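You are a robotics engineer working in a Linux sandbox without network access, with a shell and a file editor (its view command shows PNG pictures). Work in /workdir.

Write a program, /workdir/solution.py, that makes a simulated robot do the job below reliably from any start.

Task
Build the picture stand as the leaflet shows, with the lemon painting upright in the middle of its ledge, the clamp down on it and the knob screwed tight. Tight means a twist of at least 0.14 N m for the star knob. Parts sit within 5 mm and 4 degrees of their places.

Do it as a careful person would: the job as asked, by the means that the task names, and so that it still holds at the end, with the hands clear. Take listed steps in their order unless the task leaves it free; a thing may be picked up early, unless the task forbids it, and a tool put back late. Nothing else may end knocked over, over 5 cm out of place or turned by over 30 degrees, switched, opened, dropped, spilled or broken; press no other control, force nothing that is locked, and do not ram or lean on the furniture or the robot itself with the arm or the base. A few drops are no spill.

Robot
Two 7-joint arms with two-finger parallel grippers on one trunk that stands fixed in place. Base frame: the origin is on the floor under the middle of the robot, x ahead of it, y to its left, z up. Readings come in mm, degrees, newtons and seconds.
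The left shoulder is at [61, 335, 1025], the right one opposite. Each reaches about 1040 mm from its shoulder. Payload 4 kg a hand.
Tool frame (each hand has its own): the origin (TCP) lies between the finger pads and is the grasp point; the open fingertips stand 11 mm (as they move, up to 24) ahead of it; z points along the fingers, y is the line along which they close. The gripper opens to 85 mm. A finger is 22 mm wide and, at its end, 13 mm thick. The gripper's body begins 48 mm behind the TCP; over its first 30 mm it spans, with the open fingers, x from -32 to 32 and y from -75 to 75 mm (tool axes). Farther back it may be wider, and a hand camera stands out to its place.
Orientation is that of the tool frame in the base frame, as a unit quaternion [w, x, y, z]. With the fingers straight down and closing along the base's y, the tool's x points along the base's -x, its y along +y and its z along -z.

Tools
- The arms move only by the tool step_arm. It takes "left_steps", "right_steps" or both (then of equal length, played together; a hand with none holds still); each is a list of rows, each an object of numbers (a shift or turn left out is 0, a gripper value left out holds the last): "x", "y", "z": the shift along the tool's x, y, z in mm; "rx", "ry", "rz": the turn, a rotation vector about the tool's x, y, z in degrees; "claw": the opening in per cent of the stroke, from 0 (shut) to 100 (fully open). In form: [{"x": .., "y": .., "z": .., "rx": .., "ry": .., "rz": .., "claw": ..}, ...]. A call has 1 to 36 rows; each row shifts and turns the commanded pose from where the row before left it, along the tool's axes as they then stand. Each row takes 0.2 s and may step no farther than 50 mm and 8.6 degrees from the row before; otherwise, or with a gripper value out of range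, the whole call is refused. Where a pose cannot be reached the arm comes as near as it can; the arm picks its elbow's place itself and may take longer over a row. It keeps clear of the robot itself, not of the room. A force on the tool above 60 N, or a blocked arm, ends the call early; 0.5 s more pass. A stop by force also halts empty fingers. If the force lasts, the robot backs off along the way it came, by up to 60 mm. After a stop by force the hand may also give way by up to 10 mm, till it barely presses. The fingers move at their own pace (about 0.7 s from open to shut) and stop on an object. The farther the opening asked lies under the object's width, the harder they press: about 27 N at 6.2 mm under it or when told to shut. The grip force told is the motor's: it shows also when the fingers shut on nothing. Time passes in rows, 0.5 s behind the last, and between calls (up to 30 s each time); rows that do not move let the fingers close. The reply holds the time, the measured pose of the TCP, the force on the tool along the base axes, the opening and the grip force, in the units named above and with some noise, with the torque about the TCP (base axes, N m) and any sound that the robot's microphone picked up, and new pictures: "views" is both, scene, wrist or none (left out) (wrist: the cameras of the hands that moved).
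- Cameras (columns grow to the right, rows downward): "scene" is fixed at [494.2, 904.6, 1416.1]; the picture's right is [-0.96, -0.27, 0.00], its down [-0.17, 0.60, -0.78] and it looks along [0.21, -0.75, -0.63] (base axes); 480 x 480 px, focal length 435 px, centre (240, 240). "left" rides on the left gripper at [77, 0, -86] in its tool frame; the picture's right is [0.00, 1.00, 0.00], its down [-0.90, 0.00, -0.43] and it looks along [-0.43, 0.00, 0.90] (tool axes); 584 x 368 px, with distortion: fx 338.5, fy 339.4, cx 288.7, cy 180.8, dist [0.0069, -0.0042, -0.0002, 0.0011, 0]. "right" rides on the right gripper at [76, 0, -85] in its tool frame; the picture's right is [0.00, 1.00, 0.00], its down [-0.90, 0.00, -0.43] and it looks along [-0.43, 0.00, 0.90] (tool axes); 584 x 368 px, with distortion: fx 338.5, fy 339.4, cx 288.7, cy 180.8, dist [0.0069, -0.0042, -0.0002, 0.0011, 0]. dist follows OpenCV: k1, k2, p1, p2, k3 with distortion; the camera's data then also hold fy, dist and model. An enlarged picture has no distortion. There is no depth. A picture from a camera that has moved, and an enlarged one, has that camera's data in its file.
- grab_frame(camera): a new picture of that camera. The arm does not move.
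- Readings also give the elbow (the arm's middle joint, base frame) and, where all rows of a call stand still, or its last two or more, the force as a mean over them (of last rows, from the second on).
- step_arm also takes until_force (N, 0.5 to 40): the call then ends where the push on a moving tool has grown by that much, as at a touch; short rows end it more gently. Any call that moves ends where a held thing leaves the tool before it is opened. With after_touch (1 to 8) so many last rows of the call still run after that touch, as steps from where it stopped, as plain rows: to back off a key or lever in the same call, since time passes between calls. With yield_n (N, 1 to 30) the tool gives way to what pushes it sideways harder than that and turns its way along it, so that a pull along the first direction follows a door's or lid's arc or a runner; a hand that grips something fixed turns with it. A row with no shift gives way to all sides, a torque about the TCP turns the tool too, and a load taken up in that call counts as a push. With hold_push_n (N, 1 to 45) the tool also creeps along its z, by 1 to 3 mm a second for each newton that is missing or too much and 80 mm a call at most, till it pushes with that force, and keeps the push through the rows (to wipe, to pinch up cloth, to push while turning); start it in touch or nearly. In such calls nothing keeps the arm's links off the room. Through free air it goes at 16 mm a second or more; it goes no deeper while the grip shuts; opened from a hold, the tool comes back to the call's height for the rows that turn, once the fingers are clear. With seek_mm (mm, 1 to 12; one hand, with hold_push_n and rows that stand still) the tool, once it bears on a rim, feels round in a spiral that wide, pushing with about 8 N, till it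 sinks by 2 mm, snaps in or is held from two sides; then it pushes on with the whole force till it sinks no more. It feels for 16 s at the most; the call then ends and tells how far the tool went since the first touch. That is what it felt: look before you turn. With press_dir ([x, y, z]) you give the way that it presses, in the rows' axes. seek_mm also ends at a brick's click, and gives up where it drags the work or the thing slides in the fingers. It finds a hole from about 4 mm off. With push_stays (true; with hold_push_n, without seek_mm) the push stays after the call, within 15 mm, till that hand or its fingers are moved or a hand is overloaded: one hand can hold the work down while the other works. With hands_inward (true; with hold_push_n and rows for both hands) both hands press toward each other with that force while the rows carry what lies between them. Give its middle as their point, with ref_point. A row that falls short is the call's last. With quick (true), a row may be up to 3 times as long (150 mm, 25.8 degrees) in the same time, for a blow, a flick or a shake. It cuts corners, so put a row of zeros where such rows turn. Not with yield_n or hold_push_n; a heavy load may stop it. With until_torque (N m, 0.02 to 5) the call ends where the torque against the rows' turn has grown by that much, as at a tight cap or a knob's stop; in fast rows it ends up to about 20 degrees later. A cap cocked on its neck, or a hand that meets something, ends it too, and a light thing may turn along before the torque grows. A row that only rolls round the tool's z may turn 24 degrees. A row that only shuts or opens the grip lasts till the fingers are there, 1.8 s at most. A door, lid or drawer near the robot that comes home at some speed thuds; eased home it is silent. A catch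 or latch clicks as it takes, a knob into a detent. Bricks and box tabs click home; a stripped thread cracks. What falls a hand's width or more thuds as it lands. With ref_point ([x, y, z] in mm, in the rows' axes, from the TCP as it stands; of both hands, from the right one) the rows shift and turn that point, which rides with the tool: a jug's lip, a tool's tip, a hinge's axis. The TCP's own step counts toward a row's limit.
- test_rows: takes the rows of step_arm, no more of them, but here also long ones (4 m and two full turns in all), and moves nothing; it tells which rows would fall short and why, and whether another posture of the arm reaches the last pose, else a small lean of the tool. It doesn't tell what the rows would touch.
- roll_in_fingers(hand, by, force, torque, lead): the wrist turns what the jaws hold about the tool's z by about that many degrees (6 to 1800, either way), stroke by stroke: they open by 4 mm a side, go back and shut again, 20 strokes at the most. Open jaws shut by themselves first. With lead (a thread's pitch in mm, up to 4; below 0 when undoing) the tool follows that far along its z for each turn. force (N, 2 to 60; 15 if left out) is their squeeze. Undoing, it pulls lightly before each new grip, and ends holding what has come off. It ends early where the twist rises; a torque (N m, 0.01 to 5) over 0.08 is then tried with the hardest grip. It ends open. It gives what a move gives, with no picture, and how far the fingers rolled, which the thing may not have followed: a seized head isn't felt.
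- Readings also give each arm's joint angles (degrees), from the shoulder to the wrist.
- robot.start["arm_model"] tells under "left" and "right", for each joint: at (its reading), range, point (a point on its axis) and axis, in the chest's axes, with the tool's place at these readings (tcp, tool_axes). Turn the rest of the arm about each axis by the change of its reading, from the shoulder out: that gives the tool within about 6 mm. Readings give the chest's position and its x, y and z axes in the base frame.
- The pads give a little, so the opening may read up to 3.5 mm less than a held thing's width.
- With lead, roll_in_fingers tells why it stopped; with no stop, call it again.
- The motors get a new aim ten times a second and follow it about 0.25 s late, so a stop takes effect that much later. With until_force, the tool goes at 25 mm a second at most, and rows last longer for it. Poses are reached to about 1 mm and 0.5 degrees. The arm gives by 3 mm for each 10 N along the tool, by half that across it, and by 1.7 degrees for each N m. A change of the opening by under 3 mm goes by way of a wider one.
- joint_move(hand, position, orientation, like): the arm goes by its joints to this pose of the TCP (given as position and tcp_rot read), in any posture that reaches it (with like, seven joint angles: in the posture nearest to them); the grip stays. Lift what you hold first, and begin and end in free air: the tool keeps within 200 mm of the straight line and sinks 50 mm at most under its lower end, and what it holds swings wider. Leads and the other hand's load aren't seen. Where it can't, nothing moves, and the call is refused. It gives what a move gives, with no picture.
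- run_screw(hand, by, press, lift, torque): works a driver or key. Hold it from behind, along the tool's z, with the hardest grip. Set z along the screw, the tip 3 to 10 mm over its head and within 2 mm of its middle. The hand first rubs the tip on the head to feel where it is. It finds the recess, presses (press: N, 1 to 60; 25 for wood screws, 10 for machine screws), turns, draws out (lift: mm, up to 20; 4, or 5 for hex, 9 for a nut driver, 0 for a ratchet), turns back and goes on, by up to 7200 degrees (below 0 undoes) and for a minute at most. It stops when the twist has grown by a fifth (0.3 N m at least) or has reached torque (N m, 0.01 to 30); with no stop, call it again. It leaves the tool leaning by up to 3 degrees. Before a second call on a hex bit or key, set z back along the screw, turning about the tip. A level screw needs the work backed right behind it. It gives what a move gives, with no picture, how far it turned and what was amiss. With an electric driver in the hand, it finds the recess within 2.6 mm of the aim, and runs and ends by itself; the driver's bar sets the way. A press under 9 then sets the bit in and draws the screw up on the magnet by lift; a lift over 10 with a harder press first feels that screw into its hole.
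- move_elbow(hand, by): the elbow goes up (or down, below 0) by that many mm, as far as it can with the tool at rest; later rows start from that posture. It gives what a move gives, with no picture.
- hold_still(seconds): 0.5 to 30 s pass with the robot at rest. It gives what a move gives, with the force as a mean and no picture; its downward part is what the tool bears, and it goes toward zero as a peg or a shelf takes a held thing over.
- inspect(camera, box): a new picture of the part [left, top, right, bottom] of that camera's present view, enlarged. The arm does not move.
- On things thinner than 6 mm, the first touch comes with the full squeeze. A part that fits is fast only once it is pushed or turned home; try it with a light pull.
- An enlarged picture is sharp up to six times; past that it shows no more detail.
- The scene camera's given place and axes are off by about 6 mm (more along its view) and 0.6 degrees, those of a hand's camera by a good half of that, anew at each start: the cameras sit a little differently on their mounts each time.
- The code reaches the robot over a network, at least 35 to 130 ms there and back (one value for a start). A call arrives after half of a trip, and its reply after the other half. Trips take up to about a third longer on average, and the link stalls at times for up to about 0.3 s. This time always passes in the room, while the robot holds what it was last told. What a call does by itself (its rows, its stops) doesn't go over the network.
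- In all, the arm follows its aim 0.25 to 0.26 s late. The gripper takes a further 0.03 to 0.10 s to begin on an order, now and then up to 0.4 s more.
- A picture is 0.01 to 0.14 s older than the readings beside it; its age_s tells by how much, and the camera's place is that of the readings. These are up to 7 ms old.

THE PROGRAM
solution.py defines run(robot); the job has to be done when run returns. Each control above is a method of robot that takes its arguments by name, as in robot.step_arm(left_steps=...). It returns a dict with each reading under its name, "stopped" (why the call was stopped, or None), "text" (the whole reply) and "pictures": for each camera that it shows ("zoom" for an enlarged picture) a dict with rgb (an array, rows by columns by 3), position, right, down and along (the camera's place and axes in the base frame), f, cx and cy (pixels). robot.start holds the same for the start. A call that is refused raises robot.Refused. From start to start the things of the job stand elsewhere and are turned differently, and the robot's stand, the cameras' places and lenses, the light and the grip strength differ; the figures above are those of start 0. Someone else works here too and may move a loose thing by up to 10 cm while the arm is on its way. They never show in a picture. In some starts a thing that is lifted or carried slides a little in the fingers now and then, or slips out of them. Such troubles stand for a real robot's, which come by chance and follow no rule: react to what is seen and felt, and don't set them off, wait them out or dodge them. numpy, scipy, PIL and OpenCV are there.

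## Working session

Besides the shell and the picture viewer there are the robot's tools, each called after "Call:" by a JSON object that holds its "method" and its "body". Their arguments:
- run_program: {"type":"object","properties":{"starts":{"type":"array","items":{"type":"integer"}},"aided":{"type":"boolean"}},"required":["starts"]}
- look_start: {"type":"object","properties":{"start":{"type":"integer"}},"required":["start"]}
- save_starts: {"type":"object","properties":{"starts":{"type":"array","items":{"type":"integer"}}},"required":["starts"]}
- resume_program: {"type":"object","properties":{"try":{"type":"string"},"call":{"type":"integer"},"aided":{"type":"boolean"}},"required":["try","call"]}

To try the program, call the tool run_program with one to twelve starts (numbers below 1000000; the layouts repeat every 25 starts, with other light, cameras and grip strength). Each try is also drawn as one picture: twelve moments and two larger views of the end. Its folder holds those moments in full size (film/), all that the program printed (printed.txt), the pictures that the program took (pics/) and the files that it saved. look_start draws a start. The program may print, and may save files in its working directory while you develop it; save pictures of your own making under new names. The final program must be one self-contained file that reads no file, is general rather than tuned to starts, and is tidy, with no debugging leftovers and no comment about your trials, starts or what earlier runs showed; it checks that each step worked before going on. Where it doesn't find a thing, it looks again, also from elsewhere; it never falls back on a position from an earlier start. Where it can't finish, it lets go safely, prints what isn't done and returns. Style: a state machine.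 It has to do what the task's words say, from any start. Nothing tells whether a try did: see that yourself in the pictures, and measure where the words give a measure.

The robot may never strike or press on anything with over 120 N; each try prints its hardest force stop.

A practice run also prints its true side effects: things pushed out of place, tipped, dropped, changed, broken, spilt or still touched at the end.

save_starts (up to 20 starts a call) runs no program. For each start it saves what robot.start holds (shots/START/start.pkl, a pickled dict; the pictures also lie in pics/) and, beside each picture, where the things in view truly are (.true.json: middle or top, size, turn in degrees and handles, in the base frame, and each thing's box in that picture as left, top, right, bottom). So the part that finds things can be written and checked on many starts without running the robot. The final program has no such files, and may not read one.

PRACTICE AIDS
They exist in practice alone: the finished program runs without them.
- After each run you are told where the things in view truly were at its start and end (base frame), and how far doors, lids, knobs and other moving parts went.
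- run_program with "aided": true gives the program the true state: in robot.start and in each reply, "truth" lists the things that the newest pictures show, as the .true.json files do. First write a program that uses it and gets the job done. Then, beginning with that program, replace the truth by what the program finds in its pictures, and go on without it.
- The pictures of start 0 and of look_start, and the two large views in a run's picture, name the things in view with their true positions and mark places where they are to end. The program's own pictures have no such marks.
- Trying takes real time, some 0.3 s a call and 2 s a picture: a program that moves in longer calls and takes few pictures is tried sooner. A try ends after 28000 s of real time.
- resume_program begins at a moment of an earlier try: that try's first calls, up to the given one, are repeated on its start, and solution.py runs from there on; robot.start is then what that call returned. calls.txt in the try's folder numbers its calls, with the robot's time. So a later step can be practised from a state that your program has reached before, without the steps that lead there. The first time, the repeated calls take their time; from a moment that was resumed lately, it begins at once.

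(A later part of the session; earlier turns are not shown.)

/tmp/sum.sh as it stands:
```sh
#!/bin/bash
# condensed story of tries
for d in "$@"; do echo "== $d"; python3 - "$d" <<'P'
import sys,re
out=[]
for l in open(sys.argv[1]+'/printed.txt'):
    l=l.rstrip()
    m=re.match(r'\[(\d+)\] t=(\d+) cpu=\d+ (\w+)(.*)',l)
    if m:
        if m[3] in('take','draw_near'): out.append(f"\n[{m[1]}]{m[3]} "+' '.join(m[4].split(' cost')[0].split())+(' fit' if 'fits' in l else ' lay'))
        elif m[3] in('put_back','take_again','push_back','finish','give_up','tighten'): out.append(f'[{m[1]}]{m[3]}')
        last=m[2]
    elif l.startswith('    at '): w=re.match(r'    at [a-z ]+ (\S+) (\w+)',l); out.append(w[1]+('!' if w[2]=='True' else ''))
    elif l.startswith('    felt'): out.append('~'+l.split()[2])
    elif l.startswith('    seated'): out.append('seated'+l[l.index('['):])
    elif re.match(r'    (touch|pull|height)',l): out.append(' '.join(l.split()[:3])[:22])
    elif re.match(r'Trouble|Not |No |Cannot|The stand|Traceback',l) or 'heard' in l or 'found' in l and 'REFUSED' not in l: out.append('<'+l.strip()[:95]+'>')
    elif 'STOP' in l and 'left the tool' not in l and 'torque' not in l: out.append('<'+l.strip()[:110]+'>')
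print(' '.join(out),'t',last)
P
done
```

Call:
{"method": "run_program", "body": {"starts": [59,61,27,28,29,30,33,35]}}

```text
start 59: the program ran to its end; ended at 1143 s after 529 calls; force stops 0; side effects: none; picture: runs/026_start59/film.png
truly, at the start (base frame, mm): stand base middle [732.0, 109.0, 766.0], turned 9.0 degrees; long mast middle [731.0, 273.0, 747.0], turned -89.0 degrees; side post middle [674.0, 338.0, 748.0], turned -104.0 degrees; side post middle [663.0, 412.0, 748.0], turned -92.0 degrees; canvas ledge middle [598.0, -171.0, 758.0], turned 93.0 degrees; top rail middle [720.0, 538.0, 749.0], turned -48.0 degrees; lemon painting middle [883.0, -190.0, 826.0], turned -59.0 degrees; canvas clamp middle [779.0, -335.0, 769.0], turned 171.0 degrees; star knob middle [722.0, -127.0, 761.0], turned -115.0 degrees; knob block middle [745.0, -245.0, 749.0], turned -90.0 degrees
truly, at the end (base frame, mm): stand base middle [644.0, 99.0, 766.0], turned -87.0 degrees; long mast middle [648.0, 99.0, 900.0], turned -87.0 degrees; side post middle [640.0, 9.0, 847.0], turned -87.0 degrees; side post middle [632.0, 189.0, 847.0], turned -87.0 degrees; canvas ledge middle [613.0, 98.0, 806.0], turned -87.0 degrees; top rail middle [655.0, 100.0, 926.0], turned -87.0 degrees; lemon painting middle [621.0, 98.0, 881.0], turned -87.0 degrees; canvas clamp middle [653.0, 99.0, 980.0], turned -89.0 degrees; star knob middle [641.0, 99.0, 996.0], turned 120.0 degrees
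p 3.7 False [-1.4 -1.   0.2]
    at clamp -0.7 False [-0.5  0.2  1.9]
    [447] base 0.81 [0.9 0.1 0.1]; painting 108 0.92 0.92 [-0. -0.1 -0. -1.9 0.  0.2]; HELD clamp 738 0.75 0.73 d[-0.2 -0.  0.1 0.1 -0.1 0.1] at[-0.9 3.6 -0.9 -1.1 -0.2 0.1]
    [453] base 0.84 [ 0. -0.2 -0. ]; clamp 862 0.66 0.62 [-0.8 2.6 -0.7 -0.9 -0.2 -0.1]
    seated clamp [2.8 0.9]
[453] t=848 cpu=146 choose_move
[453] t=848 cpu=147 take knob right cost 44 w 27 grasp [-0.  0. 54.] [ 0.  0. -1.] fits
    [457] confirm knob 198 0.68 0.62 [-0.1  0.2 -0.  -0.  -0.  -0.2]
    [459] confirm knob 219 0.6 0.56 [-0.1 -0.  -0.  -0.   0.   0.5]
    [461] confirm knob 210 0.52 0.45 [-0.4  0.1 -0.  -0.   0.  -1. ]
[464] t=869 cpu=147 carry
    [467] base 0.90 [ 0.2 -0.8 0. ]; clamp 557 0.61 0.60 [-0.9 3.2 -0.4 -1. -0.1 0.1]
[472] t=883 cpu=148 start_thread
    [476] base 0.84 [-0.2 0.5 0.1]; clamp 1309 0.66 0.63 [-1.1 3.2 -0.2 -0.7 -0.  0.3]; HELD knob 530 0.54 0.50 d[-1.8 -0.1 0.7 -0.1 0.8 0. ] at[ -0.4  0.6 30.8 -0.4 -0.8 -60.2]
    [482] base 0.87 [-0.1 -0.1 0. ]; clamp 1403 0.66 0.59 [-0.9 3.2 -0.5 -0.7 -0.  0.2]; HELD knob 474 0.49 0.36 d[ 0.5 -0.  0.  0.2 -0.1 0.1] at[-0.7 0.4 4.5 -0.6 0.5 37.6]
    [486] base 0.85 [-0.2 -0.1 0. ]; clamp 1422 0.65 0.58 [-0.9 3.2 -0.5 -0.7 -0.  0.2]; HELD knob 472 0.50 0.39 d[ 0.1 -0. -0.  0.2 -0.1 0.1] at[-0.4 0. -0.4 -0.6 0.6 37.6]
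    touch True -4.2 [-0.5 -0.1  0.4]
    turned -7.4 [-3.5 -1.1  2.9]
    [495] base 0.80 [-1. -1.1 -0.3]; clamp 1284 0.63 0.60 [-1.1 2.5 -0.6 -0.4 -0.2 0.4]; HELD knob 466 0.62 0.38 d[ 0.3 0. -0.2 0.1 -0.4 -0. ] at[-1.2 -0.2 -7.8 -0.5 1.1 76.8]
    pull False -5.1 [ 1.3 -1.4  0.7]
[496] t=940 cpu=169 tighten
    [499] base 0.64 [0.3 0.9 0.2]; ledge 38 0.37 0.12 [ 0.  0.2 0. -0.  0.  0. ]; knob 572 0.62 0.58 [-1.3 -0.1 -9.1 -0.7 0.2 16.4]
    [505] base 0.88 [1. 0.4 0.1]; knob 649 0.62 0.59 [ -0.6  0. -11.1 -0.8  0.  28.3]
    height -7.55 None
    [511] base 0.82 [0.6 0. 0.1]; knob 593 0.64 0.63 [ -0.  -0.1 -12.7 -1.1  0.4 31.1]
    height -9.57 None
   [513 roll_in_fingers] STOP the twist at the wrist rose to the torque asked for
    [517] base 0.26 [ 0.9 -0.4 -0.4]; knob 602 0.62 0.61 [ -0.4 -0.3 -13.9 -1.4 -0.5 -21.8]
    height -10.19 the twist at the wrist rose to the torque asked for
[518] t=1123 cpu=174 choose_move
[518] t=1123 cpu=174 finish
    [524] base 0.74 [-0.4 0.8 0.4]; rail 194 0.31 0.19 [ 0.5 2.1 -0.2 -0.5 0.1 0.1]; knob 366 0.61 0.60 [ 0.2 -0.1 -13.7 -1.4 -0.5 -21.8]
The stand is built and the knob is tight

start 61: the program ran to its end; ended at 1168 s after 534 calls; force stops 0; side effects: none; picture: runs/026_start61/film.png
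truly, at the start (base frame, mm): stand base middle [649.0, -91.0, 766.0], turned -92.0 degrees; long mast middle [664.0, 111.0, 747.0], turned -99.0 degrees; side post middle [729.0, 207.0, 748.0], turned -87.0 degrees; side post middle [672.0, 287.0, 748.0], turned -65.0 degrees; canvas ledge middle [573.0, -370.0, 758.0], turned 111.0 degrees; top rail middle [700.0, 379.0, 749.0], turned -2.0 degrees; lemon painting middle [841.0, -236.0, 826.0], turned -82.0 degrees; canvas clamp middle [813.0, -441.0, 769.0], turned -46.0 degrees; star knob middle [688.0, -313.0, 761.0], turned 151.0 degrees; knob block middle [695.0, -395.0, 749.0], turned -90.0 degrees
truly, at the end (base frame, mm): stand base middle [646.0, -91.0, 766.0], turned -92.0 degrees; long mast middle [650.0, -92.0, 900.0], turned -92.0 degrees; side post middle [641.0, -2.0, 847.0], turned -92.0 degrees; canvas ledge middle [615.0, -90.0, 806.0], turned -92.0 degrees; top rail middle [657.0, -93.0, 926.0], turned -92.0 degrees; lemon painting middle [623.0, -91.0, 881.0], turned -92.0 degrees; canvas clamp middle [655.0, -93.0, 980.0], turned -92.0 degrees; star knob middle [643.0, -92.0, 996.0], turned -102.0 degrees
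7  0.3 -0.7]
    at clamp 3.9 False [-0.6 -0.9 -0.7]
    at clamp -0.2 False [0.4 0.3 3.7]
    [448] base 0.72 [-0.3 0.3 -0.1]; painting 372 0.59 0.49 [-0.1 0.6 -0. -1.4 0.  0.4]; HELD clamp 783 0.64 0.60 d[-0.2 0.  0.1 0.  0.6 0.1] at[-0.5 3. -0.5 -0.4 0.1 0. ]
    [454] base 0.72 [0.5 0. 0. ]; clamp 841 0.63 0.56 [-0.4 3. -0.6 -0.9 -0.2 -0.4]
    seated clamp [3.1 1. ]
[454] t=861 cpu=166 choose_move
[454] t=861 cpu=166 take knob right cost 48 w 27 grasp [-0. -0. 54.] [ 0.  0. -1.] fits
    [460] confirm knob 184 0.74 0.71 [ 0.3 -0.5 -0.  -0.  -0.  -0.6]
    [462] confirm knob 209 0.72 0.69 [ 0.   0.  -0.   0.  -0.   0.5]
    [464] confirm knob 214 0.6 0.58 [ 0.2 -0.2 -0.   0.  -0.  -0.3]
[467] t=887 cpu=167 carry
    [470] base 0.67 [-0. -0.2 -0. ]; clamp 549 0.60 0.54 [-0.4 2.8 -0.5 -1.3 -0.2 -0.3]
[475] t=901 cpu=168 start_thread
    [479] base 0.68 [0.4 0.3 0. ]; clamp 1350 0.57 0.52 [-1.1 2.7 -0.5 -1.5 -0.1 -0.2]; HELD knob 437 0.63 0.59 d[-1.1 -0.  1.5 -0.1 -1.4 0.1] at[  0.8  -2.1  30.9  0.1  -1.8 -120.3]
    [486] base 0.69 [-0.8 -0.2 0. ]; clamp 1355 0.60 0.52 [-0.  3.1 -0.6 -1.2 -0. -0. ]; HELD knob 427 0.64 0.47 d[-1.5 0.  0.3 -0.  2.4 0.1] at[ 0.6  1.4  4.3 -2.4 -1.1 173.4]
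    [490] base 0.69 [ 0.4 -0.2 -0. ]; clamp 1367 0.60 0.54 [-0.5 3.1 -0.4 -1.2 -0.  0. ]; HELD knob 424 0.62 0.45 d[ 0.2 0. -0.2 0.1 -0.  0. ] at[ 0.5  0.5 -1.  -0.2  2.2 173.6]
    touch False -4.5 [ 0.1 -0.2 -0.7]
    turned -7.3 [-2.9  0.   2. ]
    [499] base 0.70 [ 0.1 -0.1 0.1]; clamp 1250 0.67 0.63 [-0.4 2.4 -0.5 -0.8 -0.  0.2]; HELD knob 437 0.62 0.57 d[ 0.7 -0. -0.3 0.1 -1.4 0. ] at[ -0.5  -0.4  -7.6  -0.7  -3.4 -144.9]
    pull False -4.7 [ 0.5 -0.5 -0.3]
[500] t=952 cpu=176 tighten
    [503] base 0.69 [ 0.  0.4 -0. ]; knob 528 0.64 0.60 [-0.7 -0. -9.2 -1.1 0.6 34.3]
    [509] base 0.72 [ 0. -0.4 -0. ]; knob 492 0.63 0.59 [ -0.5  0.1 -11.2 -0.8  0.6 56.8]
    height -7.13 None
    [515] base 0.71 [-0.  0.1 0. ]; knob 514 0.67 0.61 [ -0.4  0.1 -13.8 -0.7  0.7 57.2]
    height -9.71 None
   [517 roll_in_fingers] STOP the twist at the wrist rose to the torque asked for
    [521] base 0.69 [ 1.2 0.4 -0. ]; knob 513 0.70 0.65 [ 1.  0.4 -14.  -0.7  0.8 54.2]
    height -10.35 the twist at the wrist rose to the torque asked for
[522] t=1136 cpu=181 choose_move
[522] t=1136 cpu=182 finish
    [530] base 0.78 [-0.8 0.1 -0. ]; right post 193 0.24 0.24 [-0. -0.2 0. -0.9 -0.2 -0.2]; knob 354 0.56 0.54 [ 0.9  0.1 -14.4 -0.7  0.9 54.2]
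The stand is built and the knob is tight

start 27: the program ran to its end; ended at 808 s after 432 calls; force stops 0; side effects: none; picture: runs/026_start27/film.png
truly, at the start (base frame, mm): stand base middle [672.0, 64.0, 766.0], turned 166.0 degrees; long mast middle [671.0, 261.0, 747.0], turned -92.0 degrees; side post middle [708.0, 357.0, 748.0], turned -88.0 degrees; side post middle [629.0, 416.0, 748.0], turned -86.0 degrees; canvas ledge middle [545.0, -230.0, 758.0], turned 91.0 degrees; top rail middle [653.0, 488.0, 749.0], turned -3.0 degrees; lemon painting middle [795.0, -235.0, 826.0], turned -88.0 degrees; canvas clamp middle [903.0, -126.0, 769.0], turned -107.0 degrees; star knob middle [685.0, -161.0, 761.0], turned -3.0 degrees; knob block middle [695.0, -245.0, 749.0], turned -90.0 degrees; painting rest middle [795.0, -235.0, 751.0], turned -88.0 degrees
truly, at the end (base frame, mm): stand base middle [612.0, 51.0, 766.0], turned -90.0 degrees; long mast middle [616.0, 52.0, 900.0], turned -90.0 degrees; side post middle [604.0, -39.0, 847.0], turned -90.0 degrees; side post middle [604.0, 141.0, 847.0], turned -90.0 degrees; canvas ledge middle [581.0, 52.0, 806.0], turned -90.0 degrees; top rail middle [622.0, 51.0, 926.0], turned -90.0 degrees; lemon painting middle [588.0, 52.0, 881.0], turned -91.0 degrees; canvas clamp middle [903.0, -126.0, 769.0], turned -107.0 degrees; star knob middle [685.0, -161.0, 761.0], turned -3.0 degrees
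0.2]
    at rail 106.6 False [ 0.8 -0.1 -1.3]
    at rail 27.5 False [ 0.2 -0.9 -0.6]
    at rail 25.7 False [ 0.  -0.3 -1.8]
    [349] base 0.77 [0.4 0.4 0.1]; ledge 2455 0.64 0.62 [-0.6 0.4 -0.1 0.1 0.  0. ]; HELD rail 2356 0.59 0.57 d[ 0.3 -0.1 -0.7 0.2 0.1 0.2] at[ 0.3 2.5 25.4 -0.8 0.2 -0.2]
    at rail 11.4 False [-0.1 -0.4 -0.3]
    at rail 3.3 False [-0.1  0.8 -0.7]
    at rail 0.7 False [0.6 0.  3.5]
    [357] base 0.72 [ 0.2 0. -0. ]; ledge 1161 0.65 0.60 [-0.5 0.6 0. -0.1 0. -0.2]; HELD rail 1295 0.66 0.65 d[ 0.5 -0.1 0.1 0.1 0. -0.1] at[-0.2 1.9 -0. -0.9 0.1 -0.2]
    [363] base 0.72 [-0.1 -0.1 -0. ]; rail 1031 0.68 0.60 [ 0.  2.6 0.2 -0.4 0. -0.1]
    seated rail [2.6 0.4]
[363] t=678 cpu=144 choose_move
[363] t=678 cpu=151 draw_near painting right cost 22 w 17 grasp [  6.   0. 162.] [-0.5  0.  -0.9] [ 796. -235.]
    [369] confirm painting 543 0.73 0.52 [-0.2  0.2 -0.   0.1  0.   0. ]
    [371] confirm painting 416 0.79 0.68 [-0.  -1.2  0.3 -0.5 -0.  -0.2]
    [373] confirm painting 419 0.71 0.64 [0.  1.8 0.  0.7 0.  0.1]
    [389] confirm painting 414 0.83 0.58 [-0.7 -0.1 -0.   0.5  0.   0.5]
[389] t=727 cpu=152 choose_move
[389] t=727 cpu=152 take painting right cost 61 w 17 grasp [ 40.   0. 170.] [-0.5  0.  -0.9] fits
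    [392] confirm painting 526 0.85 0.6 [-0.2 -1.1  0.  -0.4 -0.  -0. ]
    [394] confirm painting 448 0.84 0.65 [ 0.1 -0.1  0.  -0.1  0.   0. ]
    [396] confirm painting 297 0.85 0.81 [-0.3 -0.  -0.   0.   0.  -0. ]
[400] t=742 cpu=152 carry
    [404] base 0.89 [-0.1 0.8 -0.1]; rail 531 0.73 0.73 [ 0.1 2.5 0.5 -0.7 -0.1 -0.1]
[407] t=753 cpu=154 insert
    [411] base 0.80 [-0.4 -0.4 0. ]; rail 497 0.69 0.67 [ 0.1 2.8 -0.3 -0.4 0.1 0. ]; HELD painting 879 0.91 0.83 d[ 0.2 -0.1 -1.1 0.  0.2 0. ] at[ 2. -29.7 40.5  0.1 -0.3 -0.1]
    [415] base 0.83 [-0.1 0.1 -0. ]; rail 392 0.68 0.67 [ 0.2 2.7 -0.1 -0.6 0.  0. ]; HELD painting 978 0.93 0.90 d[-0. -0.1 -0.1 -0.1 -0.1 -0.1] at[ 0. -4.3 31.2 -0.1 -0. -0. ]
    at painting 3.9 False [-0.5 -0.1 -1.8]
    at painting 0.4 True [0.8 0.3 0.4]
    [422] base 0.91 [ 0.3 -0.3 0. ]; rail 344 0.72 0.55 [ 0.5 2.5 -0. -0.7 0.1 0.1]; HELD painting 617 0.90 0.88 d[ 0.2 -0.  0.3 -0.2 0. -0. ] at[-0.3 0.8 -0. -0.2 0. -0.3]
    [428] base 0.77 [-0.  0.2 -0. ]; painting 814 0.89 0.88 [-0.3 1. -0.1 -1.2 -0. -0.4]
    seated painting [1.1 1.3]
[428] t=776 cpu=157 choose_move
No way to go on with the clamp
[428] t=776 cpu=177 give_up
Not done: fitting the clamp, fitting the knob, tightening the knob

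start 28: the program ran to its end; ended at 1320 s after 578 calls; force stops 0; side effects: none; picture: runs/026_start28/film.png
truly, at the start (base frame, mm): stand base middle [693.0, -74.0, 766.0], turned -167.0 degrees; long mast middle [702.0, 117.0, 747.0], turned -82.0 degrees; side post middle [660.0, 188.0, 748.0], turned -96.0 degrees; side post middle [662.0, 245.0, 748.0], turned -97.0 degrees; canvas ledge middle [607.0, -433.0, 758.0], turned 99.0 degrees; top rail middle [808.0, 357.0, 749.0], turned 154.0 degrees; lemon painting middle [952.0, -272.0, 826.0], turned -85.0 degrees; canvas clamp middle [724.0, -273.0, 769.0], turned -95.0 degrees; star knob middle [575.0, -243.0, 761.0], turned -48.0 degrees; knob block middle [745.0, -395.0, 749.0], turned -90.0 degrees
truly, at the end (base frame, mm): stand base middle [645.0, -5.0, 766.0], turned -87.0 degrees; long mast middle [649.0, -6.0, 900.0], turned -87.0 degrees; side post middle [632.0, 84.0, 847.0], turned -87.0 degrees; side post middle [641.0, -96.0, 847.0], turned -87.0 degrees; canvas ledge middle [614.0, -7.0, 806.0], turned -87.0 degrees; top rail middle [656.0, -6.0, 926.0], turned 93.0 degrees; lemon painting middle [622.0, -7.0, 881.0], turned -87.0 degrees; canvas clamp middle [654.0, -7.0, 980.0], turned -87.0 degrees; star knob middle [642.0, -8.0, 996.0], turned -98.0 degrees
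 False [0.5 0.3 3.1]
    [484] base 0.69 [ 0.2 -0.3 0.1]; painting 241 0.79 0.79 [ 0.5 0.1 -0.1 -1.8 0. -0. ]; HELD clamp 777 0.71 0.69 d[-0.2 0.1 -0.2 -0.1 -0.2 -0.2] at[ 0.5 1.5 -0.4 -1.1 -0.1 -0.1]
    [490] base 0.70 [0.8 0.2 0. ]; clamp 923 0.66 0.61 [ 0.  2.4 -0.5 -1.7 -0.2 -0.3]
    seated clamp [2.5 1.7]
[490] t=974 cpu=186 choose_move
[490] t=974 cpu=186 take knob right cost 31 w 27 grasp [-0.  0. 54.] [ 0.  0. -1.] fits
    [495] confirm knob 207 0.68 0.65 [ 0.5 -0.8 -0.  -0.  -0.  -0.9]
    [497] confirm knob 220 0.64 0.63 [ 0.   0.2 -0.  -0.   0.   0.1]
    [499] confirm knob 236 0.51 0.46 [ 0.1 -0.1 -0.  -0.   0.  -0.4]
[502] t=999 cpu=187 carry
    [505] base 0.61 [ 0.2 -0.3 -0.1]; clamp 497 0.48 0.40 [-0.5 2.2 -0.1 -1.3 -0.2 -0.2]
[510] t=1013 cpu=188 start_thread
    [514] base 0.60 [-0.4 0.6 0. ]; clamp 1303 0.61 0.54 [-0.6 2.5 -0. -1.5 -0.2 -0.3]; HELD knob 463 0.49 0.44 d[-1.2 -0.  0.4 0.1 1.6 -0.1] at[ 0.6  0.  31.7 -0.6 -1.4 -59.9]
    [520] base 0.60 [-0.2 -0.1 -0. ]; clamp 1323 0.61 0.54 [ 0.2 2.7 -0.6 -1.4 -0.2 -0.2]; HELD knob 465 0.50 0.28 d[ 1.9 0. -0.4 -0.2 -2. -0.1] at[-0.6 1.7 3.9 -2.4 2. 49.6]
    [525] base 0.62 [ 0.1 -0.1 0. ]; clamp 1310 0.61 0.54 [ 0.3 2.7 -0.6 -1.4 -0.2 -0.1]; HELD knob 486 0.48 0.34 d[ 0.1 0.  0.3 -0.1 -0.3 -0.2] at[-0.7 -0.6 -1.1 -1.7 0.8 49.7]
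    touch False -3.3 [ 0.6 -0.1  0.3]
    turned -7.4 [-3.9  0.1  0.9]
    [534] base 0.61 [ 0. -0.2 0. ]; clamp 1221 0.63 0.60 [ 0.8 2.2 0.6 -0.5 0.3 -0.2]; HELD knob 506 0.51 0.34 d[ 1.3 0.1 -0.6 -0.2 -2.1 -0.1] at[ 0.2 0.4 -6.9 -2.9 2.4 89. ]
    pull False -4.4 [ 0.2  0.5 -1.4]
[535] t=1078 cpu=213 tighten
    [538] base 0.61 [0.5 0.4 0. ]; knob 638 0.54 0.51 [ 0.2 0.4 -8.5 -1.1 0.4 29.5]
    [544] base 0.63 [-0.6 -0.1 -0.1]; knob 607 0.56 0.52 [ -0.8 -0.1 -10.8 -1.5  0.5 39.6]
    height -7.36 None
    [550] base 0.62 [0.2 0. 0. ]; knob 577 0.58 0.56 [ 0.8 -0.3 -13.1 -1.4  0.3 39.4]
    height -9.35 None
   [552 roll_in_fingers] STOP the twist at the wrist rose to the torque asked for
    [556] base 0.62 [ 1.6 0.1 -0. ]; knob 593 0.62 0.58 [ 1.4  0.4 -13.6 -1.2  1.1 49.1]
    height -10.14 the twist at the wrist rose to the torque asked for
[557] t=1258 cpu=220 choose_move
[557] t=1258 cpu=220 push_back
    [568] confirm rest 383 0.62 0.5 [-4.8 41.6 -0.   0.  -0.  33.3]
[568] t=1294 cpu=223 choose_move
[568] t=1294 cpu=223 finish
    [574] base 0.71 [-1.2 -0.3 0.1]; knob 410 0.49 0.46 [ 2.2  0. -14.9 -1.2  1.1 49.1]
The stand is built and the knob is tight

start 29: the program ran to its end; ended at 1084 s after 499 calls; force stops 0; side effects: none; picture: runs/026_start29/film.png
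truly, at the start (base frame, mm): stand base middle [636.0, 96.0, 766.0], turned -99.0 degrees; long mast middle [649.0, 295.0, 747.0], turned -93.0 degrees; side post middle [592.0, 350.0, 748.0], turned -94.0 degrees; side post middle [638.0, 396.0, 748.0], turned -91.0 degrees; canvas ledge middle [581.0, -263.0, 758.0], turned -94.0 degrees; top rail middle [680.0, 544.0, 749.0], turned -71.0 degrees; lemon painting middle [880.0, -168.0, 826.0], turned -92.0 degrees; canvas clamp middle [708.0, -125.0, 769.0], turned -50.0 degrees; star knob middle [621.0, -104.0, 761.0], turned 137.0 degrees; knob block middle [695.0, -245.0, 749.0], turned -90.0 degrees
truly, at the end (base frame, mm): stand base middle [623.0, 95.0, 766.0], turned -83.0 degrees; long mast middle [627.0, 96.0, 900.0], turned -83.0 degrees; side post middle [626.0, 5.0, 847.0], turned -83.0 degrees; side post middle [604.0, 183.0, 847.0], turned -83.0 degrees; canvas ledge middle [592.0, 91.0, 806.0], turned -83.0 degrees; top rail middle [633.0, 97.0, 926.0], turned -83.0 degrees; lemon painting middle [600.0, 92.0, 881.0], turned -83.0 degrees; canvas clamp middle [631.0, 96.0, 980.0], turned -84.0 degrees; star knob middle [620.0, 95.0, 996.0], turned 99.0 degrees
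[-0.1  0.4  5.3]
    [414] base 0.72 [0.1 0.2 0. ]; painting 218 0.79 0.77 [ 0.5 0.6 -0.1 -1.5 -0.1 -0.3]; HELD clamp 931 0.59 0.52 d[-0.5 0.  0.1 0.  0.5 -0. ] at[ 0.3 4.7 -0.3 -0.5 -0.  0. ]
    [420] base 0.75 [ 0.2 -0.1 -0. ]; clamp 818 0.69 0.56 [ 0.4 3.7 -0.4 -1. -0.2 -0.5]
    seated clamp [3.7 1.1]
[420] t=781 cpu=136 choose_move
[420] t=781 cpu=136 take knob right cost 26 w 27 grasp [ 0. -0. 54.] [-0.  0. -1.] fits
    [426] confirm knob 206 0.71 0.7 [ 0.2 -0.4 -0.  -0.  -0.  -0.2]
    [428] confirm knob 221 0.64 0.63 [ 0.  -0.1 -0.   0.   0.   0.3]
    [430] confirm knob 235 0.56 0.53 [ 0.2  0.  -0.   0.   0.   0. ]
[434] t=808 cpu=137 carry
    [437] base 0.64 [ 0.5 -0.4 0. ]; ledge 336 0.36 0.35 [-0.1 0.2 0.  0.1 -0. -0.4]; clamp 491 0.64 0.63 [-0.  3.2 -0.3 -1. -0.1 -0.3]
[443] t=826 cpu=138 start_thread
    [447] base 0.66 [-0.  0.4 0. ]; clamp 1128 0.67 0.66 [-0.3 3.4 -0.3 -1.1 -0.1 -0. ]; HELD knob 504 0.46 0.42 d[ 3.3 -0. -0.9 -0. -1.5 -0. ] at[ 1.1 -0.4 33.2 0.8 1.5 59.9]
    [453] base 0.65 [0.1 0.1 0.1]; clamp 1252 0.67 0.63 [-0.2 3.6 -0.4 -0.9 -0.1 0.1]; HELD knob 447 0.47 0.44 d[-1.9 0.  1. -0.1 3.2 -0. ] at[-0.  1.  2.4 -1.4 -2.9 99.3]
    [457] base 0.65 [-0.1 0.1 -0. ]; clamp 1292 0.67 0.64 [-0.3 3.6 -0.4 -0.9 -0.1 0.1]; HELD knob 444 0.49 0.46 d[ 0.  0.  0.  0. -0.3 -0. ] at[-1.  0.5 -1. -0.7 1. 99.5]
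    touch False -4.6 [ 0.4 -0.9  1. ]
    turned -6.7 [-1.2  1.9  2.5]
    [466] base 0.65 [-1. -0.6 0. ]; clamp 1152 0.68 0.67 [-0.9 1.7 -0.4 -0.9 -0.1 0.3]; HELD knob 438 0.57 0.39 d[-0.1 0. -0.3 -0.1 0.  0. ] at[ -0.9  0.4 -7.2 -0.2  0.8 139.8]
    pull False -4.9 [ 0.  -1.2 -0.1]
[467] t=880 cpu=158 tighten
    [470] base 0.66 [ 0.5 0.4 -0.1]; knob 602 0.60 0.59 [-1.4 0.5 -8.7 -1.1 0.4 20.5]
    [476] base 0.65 [ 0.1 -0.  0. ]; knob 586 0.59 0.57 [ -0.8  0.1 -10.8 -1.7  0.3 32. ]
    height -7.38 None
    [482] base 0.65 [ 0.1 -0.  0. ]; knob 572 0.60 0.53 [ -0.7  0. -12.8 -1.7  0.1 32. ]
    height -9.42 None
   [484 roll_in_fingers] STOP the twist at the wrist rose to the torque asked for
    [488] base 0.67 [-0. -0. 0.]; knob 563 0.58 0.53 [ -0.1 -0. -13.6 -1.7 -0.4 -19.3]
    height -9.96 the twist at the wrist rose to the torque asked for
[489] t=1060 cpu=163 choose_move
[489] t=1060 cpu=163 finish
    [495] base 0.82 [-0.2 0.8 0.1]; left post 28 0.18 0.13 [ 0. -0.2 0. -0.9 0.1 0. ]; rail 270 0.36 0.32 [ 0.  2.6 0.1 -0.4 0. -0.1]; knob 381 0.55 0.49 [ -0.2 -0.3 -14.1 -1.7 -0.4 -19.3]
The stand is built and the knob is tight

start 30: the program ran to its end; ended at 1185 s after 552 calls; force stops 0; side effects: none; picture: runs/026_start30/film.png
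truly, at the start (base frame, mm): stand base middle [657.0, 0.0, 766.0], turned -90.0 degrees; long mast middle [676.0, 203.0, 747.0], turned -90.0 degrees; side post middle [670.0, 248.0, 748.0], turned -89.0 degrees; side post middle [663.0, 293.0, 748.0], turned -90.0 degrees; canvas ledge middle [575.0, -283.0, 758.0], turned 91.0 degrees; top rail middle [712.0, 391.0, 749.0], turned -154.0 degrees; lemon painting middle [907.0, -229.0, 826.0], turned -57.0 degrees; canvas clamp middle [822.0, -14.0, 769.0], turned -82.0 degrees; star knob middle [523.0, -64.0, 761.0], turned 6.0 degrees
truly, at the end (base frame, mm): stand base middle [658.0, 0.0, 766.0], turned -90.0 degrees; long mast middle [662.0, -2.0, 900.0], turned -90.0 degrees; side post middle [649.0, 89.0, 847.0], turned -90.0 degrees; side post middle [649.0, -91.0, 847.0], turned -90.0 degrees; canvas ledge middle [626.0, 0.0, 806.0], turned -90.0 degrees; top rail middle [668.0, -2.0, 926.0], turned -90.0 degrees; lemon painting middle [634.0, 0.0, 881.0], turned -90.0 degrees; canvas clamp middle [666.0, -3.0, 980.0], turned -90.0 degrees; star knob middle [655.0, -3.0, 996.0], turned -103.0 degrees
] at[ 0.6 4.3 95.8 -0.7 0.2 -0. ]
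    at clamp 69.5 False [ 0.3  0.7 -0.5]
    at clamp 2.6 False [0.2 0.  0.1]
    at clamp 0.2 False [ 0.5 -0.8  3.4]
    [466] base 0.89 [-0.1 0. -0.1]; painting 116 0.95 0.93 [-0. -0.3 -0.1 -1.9 0.  0.2]; HELD clamp 880 0.68 0.66 d[ 0.4 -0.1 -0.2 -0.1 -0.1 -0. ] at[ 1.7 1.8 -0.4 -0.7 0.1 0. ]
    [472] base 0.91 [ 0.4 -0.1 -0. ]; clamp 817 0.67 0.59 [ 1.3 1.9 -0.4 -1.2 -0.1 0. ]
    seated clamp [2.3 1.2]
[472] t=897 cpu=178 choose_move
[472] t=897 cpu=178 take knob right cost 24 w 27 grasp [-0. -0. 54.] [ 0.  0. -1.] fits
    [477] confirm knob 197 0.74 0.73 [-0.1  0.2 -0.   0.  -0.  -0.2]
    [479] confirm knob 212 0.66 0.62 [-0.3  0.  -0.  -0.   0.  -0.3]
    [481] confirm knob 236 0.54 0.51 [ 0.3  0.4 -0.  -0.   0.   0.3]
[484] t=920 cpu=178 carry
    [487] base 0.36 [ 0.7 -0.4 0.1]; clamp 550 0.60 0.57 [ 0.9 1.9 -0.4 -1.1 -0.1 -0.1]
[492] t=933 cpu=179 start_thread
    [496] base 0.24 [-0.5 0.3 -0.1]; clamp 1302 0.65 0.56 [ 0.7 2.3 -0.4 -1.4 -0. -0. ]; HELD knob 524 0.55 0.49 d[-1.5 -0.1 1.2 -0.  0.8 0. ] at[ -0.   0.7  30.5  -0.2  -0.9 -120.2]
    [502] base 0.26 [ 0.1 -0.1 0.1]; clamp 1387 0.60 0.50 [ 0.7 2.5 -0.4 -1.1 -0. -0.1]; HELD knob 478 0.54 0.39 d[ 1.2 0. -0.1 0.1 -1.1 0.1] at[ 0.6  0.8  5.3 -1.9  0.3 -15. ]
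    [506] base 0.25 [-0.1 -0.  0. ]; clamp 1405 0.59 0.49 [ 0.7 2.5 -0.5 -1.1 0. -0.1]; HELD knob 479 0.56 0.42 d[ 0.1 0. -0.1 0. -0.  0.1] at[ 0.7  0.1  0.1 -1.1 -0.1 -15.1]
    touch False -3.6 [0.4 0.1 0.5]
    turned -7.3 [-3.1 -0.9  1.6]
    [515] base 0.22 [ 0.3 -0.9 0.1]; clamp 1164 0.62 0.58 [ 0.8 1.8 -0.3 -0.6 -0.  0.1]; HELD knob 475 0.63 0.51 d[ 1.2 -0. -0.4 0.1 -2.  0. ] at[ 0.7 -0.6 -6.7 -2.8 0.8 24.6]
    pull False -4.6 [0.4 0.5 0.6]
[516] t=986 cpu=196 tighten
    [519] base 0.51 [ 0.2 0.7 -0.2]; knob 622 0.61 0.55 [ 0.5 0.2 -8.7 -1.2 0.5 24.2]
    [525] base 0.45 [-0.2 0.4 0.3]; knob 598 0.61 0.60 [ 1.1  0. -10.4 -1.  0.8 47.9]
    height -7.32 None
    [531] base 0.56 [-0.  0.  0.1]; knob 608 0.63 0.61 [ 1.1 -0.1 -12.2 -1.4  0.9 -21. ]
    height -9.42 None
   [533 roll_in_fingers] STOP the twist at the wrist rose to the torque asked for
    [537] base 0.08 [ 2.1 -0.4 -0.5]; knob 476 0.65 0.63 [ 0.4 -0.1 -13.5 -1.2  1.1 -15.5]
    height -10.17 the twist at the wrist rose to the torque asked for
[538] t=1164 cpu=202 choose_move
[538] t=1164 cpu=202 finish
    [544] base 0.69 [-1.8 -0.3 0.3]; knob 342 0.56 0.48 [ 1.8  0.3 -13.6 -1.2  1.1 -15.5]
The stand is built and the knob is tight

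start 33: the program ran to its end; ended at 1364 s after 598 calls; force stops 0; side effects: none; picture: runs/026_start33/film.png
truly, at the start (base frame, mm): stand base middle [661.0, 98.0, 766.0], turned -178.0 degrees; long mast middle [672.0, 244.0, 747.0], turned -91.0 degrees; side post middle [615.0, 306.0, 748.0], turned -92.0 degrees; side post middle [620.0, 380.0, 748.0], turned -89.0 degrees; canvas ledge middle [533.0, -236.0, 758.0], turned 94.0 degrees; top rail middle [698.0, 492.0, 749.0], turned 179.0 degrees; lemon painting middle [894.0, -154.0, 826.0], turned -103.0 degrees; canvas clamp middle [635.0, -382.0, 769.0], turned -116.0 degrees; star knob middle [619.0, -176.0, 761.0], turned 124.0 degrees; knob block middle [695.0, -295.0, 749.0], turned -90.0 degrees
truly, at the end (base frame, mm): stand base middle [645.0, 49.0, 766.0], turned -87.0 degrees; long mast middle [649.0, 49.0, 900.0], turned -87.0 degrees; side post middle [641.0, -41.0, 847.0], turned -87.0 degrees; side post middle [632.0, 139.0, 847.0], turned -87.0 degrees; canvas ledge middle [614.0, 47.0, 806.0], turned -87.0 degrees; top rail middle [655.0, 49.0, 926.0], turned 93.0 degrees; lemon painting middle [622.0, 47.0, 881.0], turned -87.0 degrees; canvas clamp middle [654.0, 49.0, 980.0], turned -86.0 degrees; star knob middle [642.0, 48.0, 996.0], turned 97.0 degrees
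67.1 False [ 0.5  0.7 -0.3]
    at clamp 4.9 False [-0.2  0.1 -0.6]
    at clamp -0.2 False [1.4 0.6 2.9]
    [515] base 0.70 [ 0.3 -0.1 0. ]; painting 196 0.84 0.84 [ 0.6 -0.1 -0. -1.9 0. -0.1]; HELD clamp 797 0.69 0.67 d[ 0.  0.1 -0.3 0. -0.3 -0.1] at[ 1.4 2.3 -0.1 -1. -0.1 0.1]
    [521] base 0.72 [ 0.6 -0.2 0.1]; clamp 992 0.68 0.67 [ 1.  3.1 -0. -0.9 -0.2 -0.4]
    seated clamp [3.2 1. ]
[521] t=1050 cpu=193 choose_move
[521] t=1050 cpu=194 take knob right cost 24 w 27 grasp [ 0. -0. 54.] [-0.  0. -1.] fits
    [526] confirm knob 206 0.66 0.63 [-0.  -0.2 -0.  -0.  -0.  -0.3]
    [528] confirm knob 222 0.59 0.53 [ 0.   0.5 -0.   0.   0.  -0.2]
    [530] confirm knob 237 0.5 0.46 [-0.1  0.1 -0.   0.   0.   0.6]
[533] t=1073 cpu=195 carry
    [536] base 0.66 [ 0.3 0.1 -0.1]; clamp 518 0.59 0.54 [ 1.1 2.6 -0.1 -1. -0.1 -0.1]
[541] t=1087 cpu=196 start_thread
    [545] base 0.67 [-1.  0.3 -0. ]; clamp 1293 0.62 0.59 [ 1.2 2.8 -0.3 -0.9 -0.2 -0. ]; HELD knob 459 0.55 0.38 d[-1.6 0.1 2.1 -0.1 -0.6 -0. ] at[  1.5  -1.8  30.3  0.1  -1. -179.8]
    [552] base 0.65 [0.4 0.3 0. ]; clamp 1417 0.62 0.55 [ 0.9 2.9 -0.2 -0.8 -0.1 0.1]; HELD knob 515 0.49 0.46 d[-1.4 0.1 0.3 0.  2.8 -0. ] at[ 0.8 -0.1  4.8 -1.1 -2.6 102.7]
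    [556] base 0.66 [ 0.1 -0.3 0. ]; clamp 1459 0.62 0.56 [ 0.9 2.9 -0.2 -0.8 -0.  0.2]; HELD knob 490 0.52 0.51 d[ 0.  0.  0. -0.  0.1 -0.1] at[ -0.  -0.8 -1.1 -0.7  0.8 103.2]
    touch False -3.7 [0.7 0.1 1.1]
    turned -7.2 [-1.  -0.4  3.2]
    [565] base 0.65 [-0.7 -0.5 0. ]; clamp 1298 0.63 0.60 [ 0.5 1.3 -0.3 -0.5 -0.1 0. ]; HELD knob 496 0.52 0.37 d[ 0.8 0. -0.2 0. -1.4 -0. ] at[ 0.1 -0.4 -6.5 -0.8  2.8 143.8]
    pull False -4.8 [1.2 0.1 1.8]
[566] t=1154 cpu=219 tighten
    [569] base 0.66 [ 0.4 0.5 -0. ]; knob 642 0.58 0.56 [ 0.1 0.1 -8.8 -0.8 0.3 23.7]
    [575] base 0.66 [ 0.6 -0.  0.1]; knob 597 0.60 0.59 [ 1.5  0.3 -10.8 -0.8  0.7 38.4]
    height -7.5 None
    [581] base 0.66 [-0.4 -0. -0.1]; knob 586 0.60 0.59 [ 0.1  0.2 -12.6 -1.2  0.3 37.7]
    height -9.51 None
   [583 roll_in_fingers] STOP the twist at the wrist rose to the torque asked for
    [587] base 0.66 [0.2 0. 0.1]; knob 558 0.65 0.59 [ 1.2 -0. -13.5 -1.6 -0.1 -16.5]
    height -10.18 the twist at the wrist rose to the torque asked for
[588] t=1336 cpu=226 choose_move
[588] t=1336 cpu=226 finish
    [594] base 0.75 [-0.5 0.1 0.1]; rail 97 0.36 0.23 [ 0.6 2.5 -0. -0.4 0. -0. ]; knob 341 0.56 0.54 [ 1.7 -0.2 -14.4 -1.6 -0.1 -16.5]
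The stand is built and the knob is tight

start 35: the program ran to its end; ended at 1102 s after 497 calls; force stops 0; side effects: none; picture: runs/026_start35/film.png
truly, at the start (base frame, mm): stand base middle [628.0, 52.0, 766.0], turned -92.0 degrees; long mast middle [690.0, 250.0, 747.0], turned -90.0 degrees; side post middle [646.0, 303.0, 748.0], turned -96.0 degrees; side post middle [640.0, 353.0, 748.0], turned -88.0 degrees; canvas ledge middle [572.0, -278.0, 758.0], turned -79.0 degrees; top rail middle [641.0, 486.0, 749.0], turned -136.0 degrees; lemon painting middle [811.0, -231.0, 826.0], turned -85.0 degrees; canvas clamp middle [806.0, 63.0, 769.0], turned 39.0 degrees; star knob middle [588.0, -129.0, 761.0], turned 154.0 degrees; knob block middle [695.0, -295.0, 749.0], turned -90.0 degrees; painting rest middle [811.0, -231.0, 751.0], turned -85.0 degrees
truly, at the end (base frame, mm): stand base middle [628.0, 52.0, 766.0], turned -92.0 degrees; long mast middle [632.0, 50.0, 900.0], turned -93.0 degrees; side post middle [616.0, -38.0, 847.0], turned -93.0 degrees; side post middle [624.0, 142.0, 847.0], turned 87.0 degrees; canvas ledge middle [597.0, 53.0, 806.0], turned -92.0 degrees; top rail middle [639.0, 50.0, 926.0], turned -92.0 degrees; lemon painting middle [605.0, 54.0, 881.0], turned -92.0 degrees; canvas clamp middle [637.0, 49.0, 980.0], turned -92.0 degrees; star knob middle [625.0, 49.0, 996.0], turned -64.0 degrees
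amp 67.6 False [-1.3 -0.3  0.1]
    at clamp 3.7 False [-1.  -0.6 -0.8]
    at clamp -0.5 False [1.4 0.1 2.7]
    [413] base 0.79 [ 0.3 -0.4 0.1]; painting 452 0.89 0.88 [-0.7 -0.4 -0.1 -1.7 -0.1 -0.1]; HELD clamp 947 0.75 0.73 d[-0.1 0.1 -0.4 0.2 0.2 0. ] at[ 0.  1.8 -0.2 -1.3 -0. -0.5]
    [419] base 0.80 [-0.6 0.5 0.1]; clamp 878 0.76 0.74 [ 0.1 2.7 -0.4 -1.  0.2 -0.4]
    seated clamp [2.7 1.1]
[419] t=789 cpu=125 choose_move
[419] t=789 cpu=125 take knob right cost 24 w 27 grasp [ 0. -0. 54.] [-0.  0. -1.] fits
    [425] confirm knob 205 0.73 0.73 [ 0.2  0.4 -0.  -0.  -0.  -0.9]
    [427] confirm knob 209 0.7 0.68 [ 0.2  0.2 -0.   0.  -0.   0. ]
    [429] confirm knob 235 0.53 0.5 [ 0.1 -0.2 -0.  -0.  -0.   0.1]
[433] t=817 cpu=125 carry
    [436] base 0.82 [ 0.3 -0.5 -0.2]; clamp 462 0.66 0.63 [ 1.1 3.  0.1 -1.1 -0.2 -0.2]
[441] t=834 cpu=127 start_thread
    [445] base 0.83 [-0.5 0.3 -0. ]; clamp 1155 0.71 0.68 [ 1.1 3. -0.1 -1.3 -0. -0.3]; HELD knob 507 0.54 0.49 d[-0.1 0.  1.8 0.2 0.1 -0.1] at[ 0.  0.2 29.9  0.2  0.4 120.4]
    [451] base 0.83 [0.1 0.1 0.1]; clamp 1237 0.72 0.69 [ 1.1 3. -0.3 -1.3 -0.1 -0.1]; HELD knob 460 0.47 0.46 d[ 0.6 0.  0.2 -0.1 1.5 -0.1] at[ 1.4  1.2  3.2  0.6 -1.6 -83.9]
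    [456] base 0.83 [ 0. -0.1 -0. ]; clamp 1276 0.71 0.68 [ 1.1 3. -0.4 -1.2 -0.1 -0.1]; HELD knob 458 0.49 0.48 d[ 0.2 0. -0.1 -0.1 0.2 -0. ] at[ 2.2  0.6 -1.4 -0.6 -1.2 -84. ]
    touch False -4.3 [-0.5 -0.3  2.8]
    turned -8.0 [-3.3 -0.2  2.7]
    [465] base 0.81 [ 0.1 -0.2 0. ]; ledge 369 0.27 0.23 [ 0.2 0.2 0. -0.  0. -0.1]; clamp 1164 0.68 0.57 [ 1.4 1.8 -0.4 -1.5 -0.1 0.2]; HELD knob 420 0.54 0.39 d[ 0.3 0. -0.1 -0.1 -0.9 -0.1] at[ 1.1  0.5 -7.6 -1.8 -0.6 -43.7]
    pull False -4.8 [1.2 0.  1.1]
[466] t=892 cpu=147 tighten
    [469] base 0.82 [ 0.3 0.1 -0. ]; knob 560 0.60 0.59 [ 1.4 0.2 -8.9 -1.2 0.4 15.8]
    [475] base 0.82 [ 0.3 -0.1 0. ]; knob 507 0.59 0.57 [ 1.9  0.6 -11.  -0.9  0.7 22.2]
    height -7.4 None
    [481] base 0.82 [-0.2 0.1 -0. ]; knob 487 0.66 0.63 [ 1.4  0.2 -13.9 -1.1  0.9 29.5]
    height -10.0 None
   [483 roll_in_fingers] STOP the twist at the wrist rose to the torque asked for
    [487] base 0.80 [ 0.3 0.1 -0. ]; knob 535 0.58 0.56 [ 2.5  0.6 -14.1 -1.2  0.7 36.1]
    height -10.36 the twist at the wrist rose to the torque asked for
[488] t=1075 cpu=152 choose_move
[488] t=1075 cpu=152 finish
    [494] base 0.73 [-0.1 0.1 0.4]; knob 345 0.56 0.42 [ 2.  0.5 -13.4 -1.2  0.7 36.1]
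The stand is built and the knob is tight
```

```bash
cd /workdir; /tmp/sum.sh runs/026_* | grep -n "==\|<\|lay\|put_back\|push" | cut -c1-260; grep -v ^site /tmp/syn1.txt | cut -c1-300; grep "^site" runs/026_start27/printed.txt
```

```text
1:== runs/026_start27
3:[32]take base right lay 
6:[164]take left post left fit <Trouble: the left post is no longer where it was> <[184] found left post [573. 344. 748.] up [ 0. -1. -0.]> 
8:[232]take ledge right lay 
11:[363]draw_near painting right lay 
12:[389]take painting right fit 3.9 0.4! seated[1.1 1.3] <No way to go on with the clamp> [428]give_up <Not done: fitting the clamp, fitting the knob, tightening the knob> t 776
13:== runs/026_start28
15:[33]take mast left lay 
16:[62]take base right lay 
20:[238]take ledge right lay 
23:[367]draw_near painting right lay <Trouble: the fingers stand at 0 mm on the painting> 
24:[384]draw_near painting right lay 
27:[490]take knob right fit touch False -3.3 pull False -4.4 [535]tighten height -7.36 None height -9.35 None height -10.14 the [557]push_back [568]finish <The stand is built and the knob is tight> t 1294
28:== runs/026_start29
30:[32]take base left lay 
36:[310]draw_near painting right lay 
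39:[420]take knob right fit touch False -4.6 pull False -4.9 [467]tighten height -7.38 None height -9.42 None height -9.96 the [489]finish <The stand is built and the knob is tight> t 1060
40:== runs/026_start30
42:[33]take clamp right lay <Trouble: the clamp is no longer where it was> <[48] found clamp [846. -91. 769.] up [-0. -1. -0.]> 
43:[48]take clamp right lay 
47:[225]take ledge right lay 
50:[363]draw_near painting right lay 
53:[472]take knob right fit touch False -3.6 pull False -4.6 [516]tighten height -7.32 None height -9.42 None height -10.17 the [538]finish <The stand is built and the knob is tight> t 1164
54:== runs/026_start33
56:[33]take base right lay 
57:[67]take mast left fit <Trouble: the mast is no longer where it was> <[83] found mast [740. 263. 747.] up [-0. -1. -0.]> 
59:[128]take right post left fit <Trouble: the right post did not come up> <[156] found right post [615. 305. 748.] up [ 0. -1.  0.]> 
62:[253]take ledge left lay 
63:[286]take ledge left fit <Trouble: the ledge did not come up> <[312] found ledge [647. 349. 758.] up [-0.  0.  1.]> 
66:[415]draw_near painting right lay 
69:[521]take knob right fit touch False -3.7 pull False -4.8 [566]tighten height -7.5 None height -9.51 None height -10.18 the [588]finish <The stand is built and the knob is tight> t 1336
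70:== runs/026_start35
74:[126]take left post left fit <[147] heard thud> <Trouble: the left arm was stopped on its way: stopped (left hand): the held thing left the tool> <[158] found left post [688. 306. 750.] up [ 1. -0.  0.]> 
78:[316]draw_near painting right lay 
81:[419]take knob right fit touch False -4.3 pull False -4.8 [466]tighten height -7.4 None height -10.0 None height -10.36 the [488]finish <The stand is built and the knob is tight> t 1075
82:== runs/026_start59
84:[32]take base left lay 
88:[212]take ledge right lay 
91:[345]draw_near painting right lay 
94:[453]take knob right fit touch True -4.2 pull False -5.1 [496]tighten height -7.55 None height -9.57 None height -10.19 the [518]finish <The stand is built and the knob is tight> t 1123
95:== runs/026_start61
99:[125]take left post left fit <Trouble: the left post did not come up> <[151] found left post [664. 308. 748.] up [ 0. -1.  0.]> 
101:[197]take ledge right lay 
104:[328]draw_near painting right lay 
106:[389]take clamp right fit <Trouble: the clamp did not come up> <[412] found clamp [ 809. -445.  769.] up [-0. -1.  0.]> 
108:[454]take knob right fit touch False -4.5 pull False -4.7 [500]tighten height -7.13 None height -9.71 None height -10.35 the [522]finish <The stand is built and the knob is tight> t 1136
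== 100 [625. 115.] -83 43s base r5 mast l52 right l27 left  l69 [ledge->l33 [623. 388.]] ledge l25 rail l43 [DRAW l54 tip 18 by [0. 0.] 26 grasp [-57.   0. 164.] 16s] paint l55 [clamp->r44 [ 598. -140.]] clamp r13 knob r33 139
== 101 [645.  23.] -87 142s base l3 mast l41 right l36 left  l40 ledge l30 rail l35 [DRAW r16 tip 10 by [-20.   0.] 13 grasp [ -8.   0. 160.] 33s] paint l86 clamp r21 knob r33 195
== 102 [625.  63.] -83 55s base l9 mast l29 right l30 left  l68 [ledge->r35 [ 618. -300.]] ledge l27 rail l37 [DRAW r37 tip 18 by [-20.   0.] -26 grasp [  8.   0. 167.] 11s] paint r49 clamp r15 knob r46 89
== 103 [645.  67.] -87 38s base r14 mast l33 right l27 left  l55 ledge l17 rail l34 [DRAW r29 tip 18 by [0. 0.] -26 grasp [ 12.   0. 164.] 11s] paint r43 [clamp->r30 [596. 366.]] clamp l19 knob r32 78
== 104 [625. 123.] -83 47s [mast->l58 [531. 593.]] base l12 mast l49 right l27 left  l69 [ledge->r32 [ 646. -471.]] ledge r16 rail l45 paint l102 clamp l13 knob r37 76
== 105 [624. 139.] -97 52s base l9 mast l91 right l52 left  l84 [ledge->r35 [ 694. -419.]] ledge r17 [rail->l43 [634. 505.]] rail r39 [DRAW r28 tip 18 by [0. 0.] -26 grasp [ 12.   0. 164.] 9s] paint r40 clamp r44 knob r33 85
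== 106 [625.  31.] -83 84s base r4 mast l26 right l27 left  l44 [ledge->r30 [ 646. -467.]] ledge r17 rail l54 paint r53 [clamp->r28 [596. 340.]] clamp l17 knob r41 159
== 107 [630. -57.] -90 35s base r4 mast l26 right l28 left  l32 [ledge->r29 [ 646. -567.]] ledge r18 rail l39 [DRAW r19 tip 10 by [0. 0.] -13 grasp [  8.   0. 160.] 6s] paint r43 clamp r30 knob r53 63
== 108 [612.  87.] -90 21s base l7 mast l74 right l27 left  l77 ledge l20 rail r39 paint r73 clamp r17 knob r33 25
== 109 [625. 103.] -83 33s base l7 mast l55 right l27 left  l66 [ledge->r30 [ 646. -419.]] ledge r17 rail l50 paint r61 [clamp->r34 [ 598. -180.]] clamp r11 knob r44 106
== 110 [612.  75.] -90 27s base r11 mast l68 right l29 left  l74 [ledge->r29 [ 646. -419.]] ledge r17 rail l28 paint l98 clamp r13 knob r31 49
== 111 [645.   3.] -87 30s [mast->l50 [568. 354.]] base r13 mast l27 right l39 left  l34 [ledge->r37 [ 646. -350.]] ledge l17 rail l34 [DRAW r50 tip 18 by [-20.   0.] -26 grasp [ 12.   0. 164.] 6s] paint r51 clamp r15 knob r36 58
== 112 [625.  39.] -83 39s [clamp->r35 [ 718. -390.]] base l5 mast l27 right l54 left  l47 [ledge->r36 [ 570. -335.]] ledge l40 rail l32 [DRAW r34 tip 18 by [0. 0.] -26 grasp [  8.   0. 160.] 10s] paint r53 clamp r11 knob r37 79
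== 113 [612.  23.] -90 30s base r4 mast l41 right l29 left  l57 [ledge->r29 [ 623. -272.]] ledge r13 rail l25 paint l110 clamp r20 knob r31 47
== 114 [625. 147.] -83 20s [mast->l67 [568. 538.]] base l9 mast l56 right l42 left  l78 ledge l35 rail l45 [DRAW l41 tip 10 by [0. 0.] 13 grasp [-87.   0. 164.] 8s] paint l69 clamp r19 knob r37 36
== 115 [645. 135.] -87 28s [rail NO RELAY] base r13 mast l78 right l27 left  l73 ledge l20 [rail NO RELAY] rail ---- [DRAW r21 tip 10 by [0. 0.] -26 grasp [  8.   0. 160.] 14s] paint r49 clamp r32 knob r56 50
== 116 [645.  31.] -87 35s [clamp->r65 [ 718. -477.]] base r14 mast l27 right l26 left  l43 [ledge->r36 [ 616. -401.]] ledge r14 rail l30 [DRAW r17 tip 10 by [0. 0.] -13 grasp [ 12.   0. 164.] 9s] paint r46 clamp r13 knob r31 79
== 117 [625.  47.] -83 31s base l9 mast l28 right l27 left  l50 ledge l16 rail l40 [DRAW r29 tip 18 by [0. 0.] -26 grasp [ 12.   0. 164.] 10s] paint r43 clamp r57 [knob->r46 [ 743. -245.]] knob r52 53
== 118 [654.  78.] -97 45s base l4 mast l60 right l30 left  l62 [ledge->r28 [ 570. -278.]] ledge l22 rail r57 [DRAW r33 tip 18 by [-20.   0.] -26 grasp [ 12.   0. 164.] 9s] paint r41 clamp r16 knob r36 71
== 119 [618. -57.] -97 55s base l3 mast l43 right l28 left  l42 ledge r60 rail r52 [DRAW r47 tip 18 by [0. 0.] -52 grasp [  3.   0. 164.] 16s] paint r49 clamp r17 knob r50 PUSH r6 left (np.float64(44.470989340815514), np.float64(15.6)) 76
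site [630.  51.] -90 1819 ['clamp']
site [612.  51.] -90 820 []
site [625.  63.] -83 1756 ['clamp']
site [645.  55.] -87 1774 ['clamp']
site [618.  47.] -97 1888 ['clamp']
```

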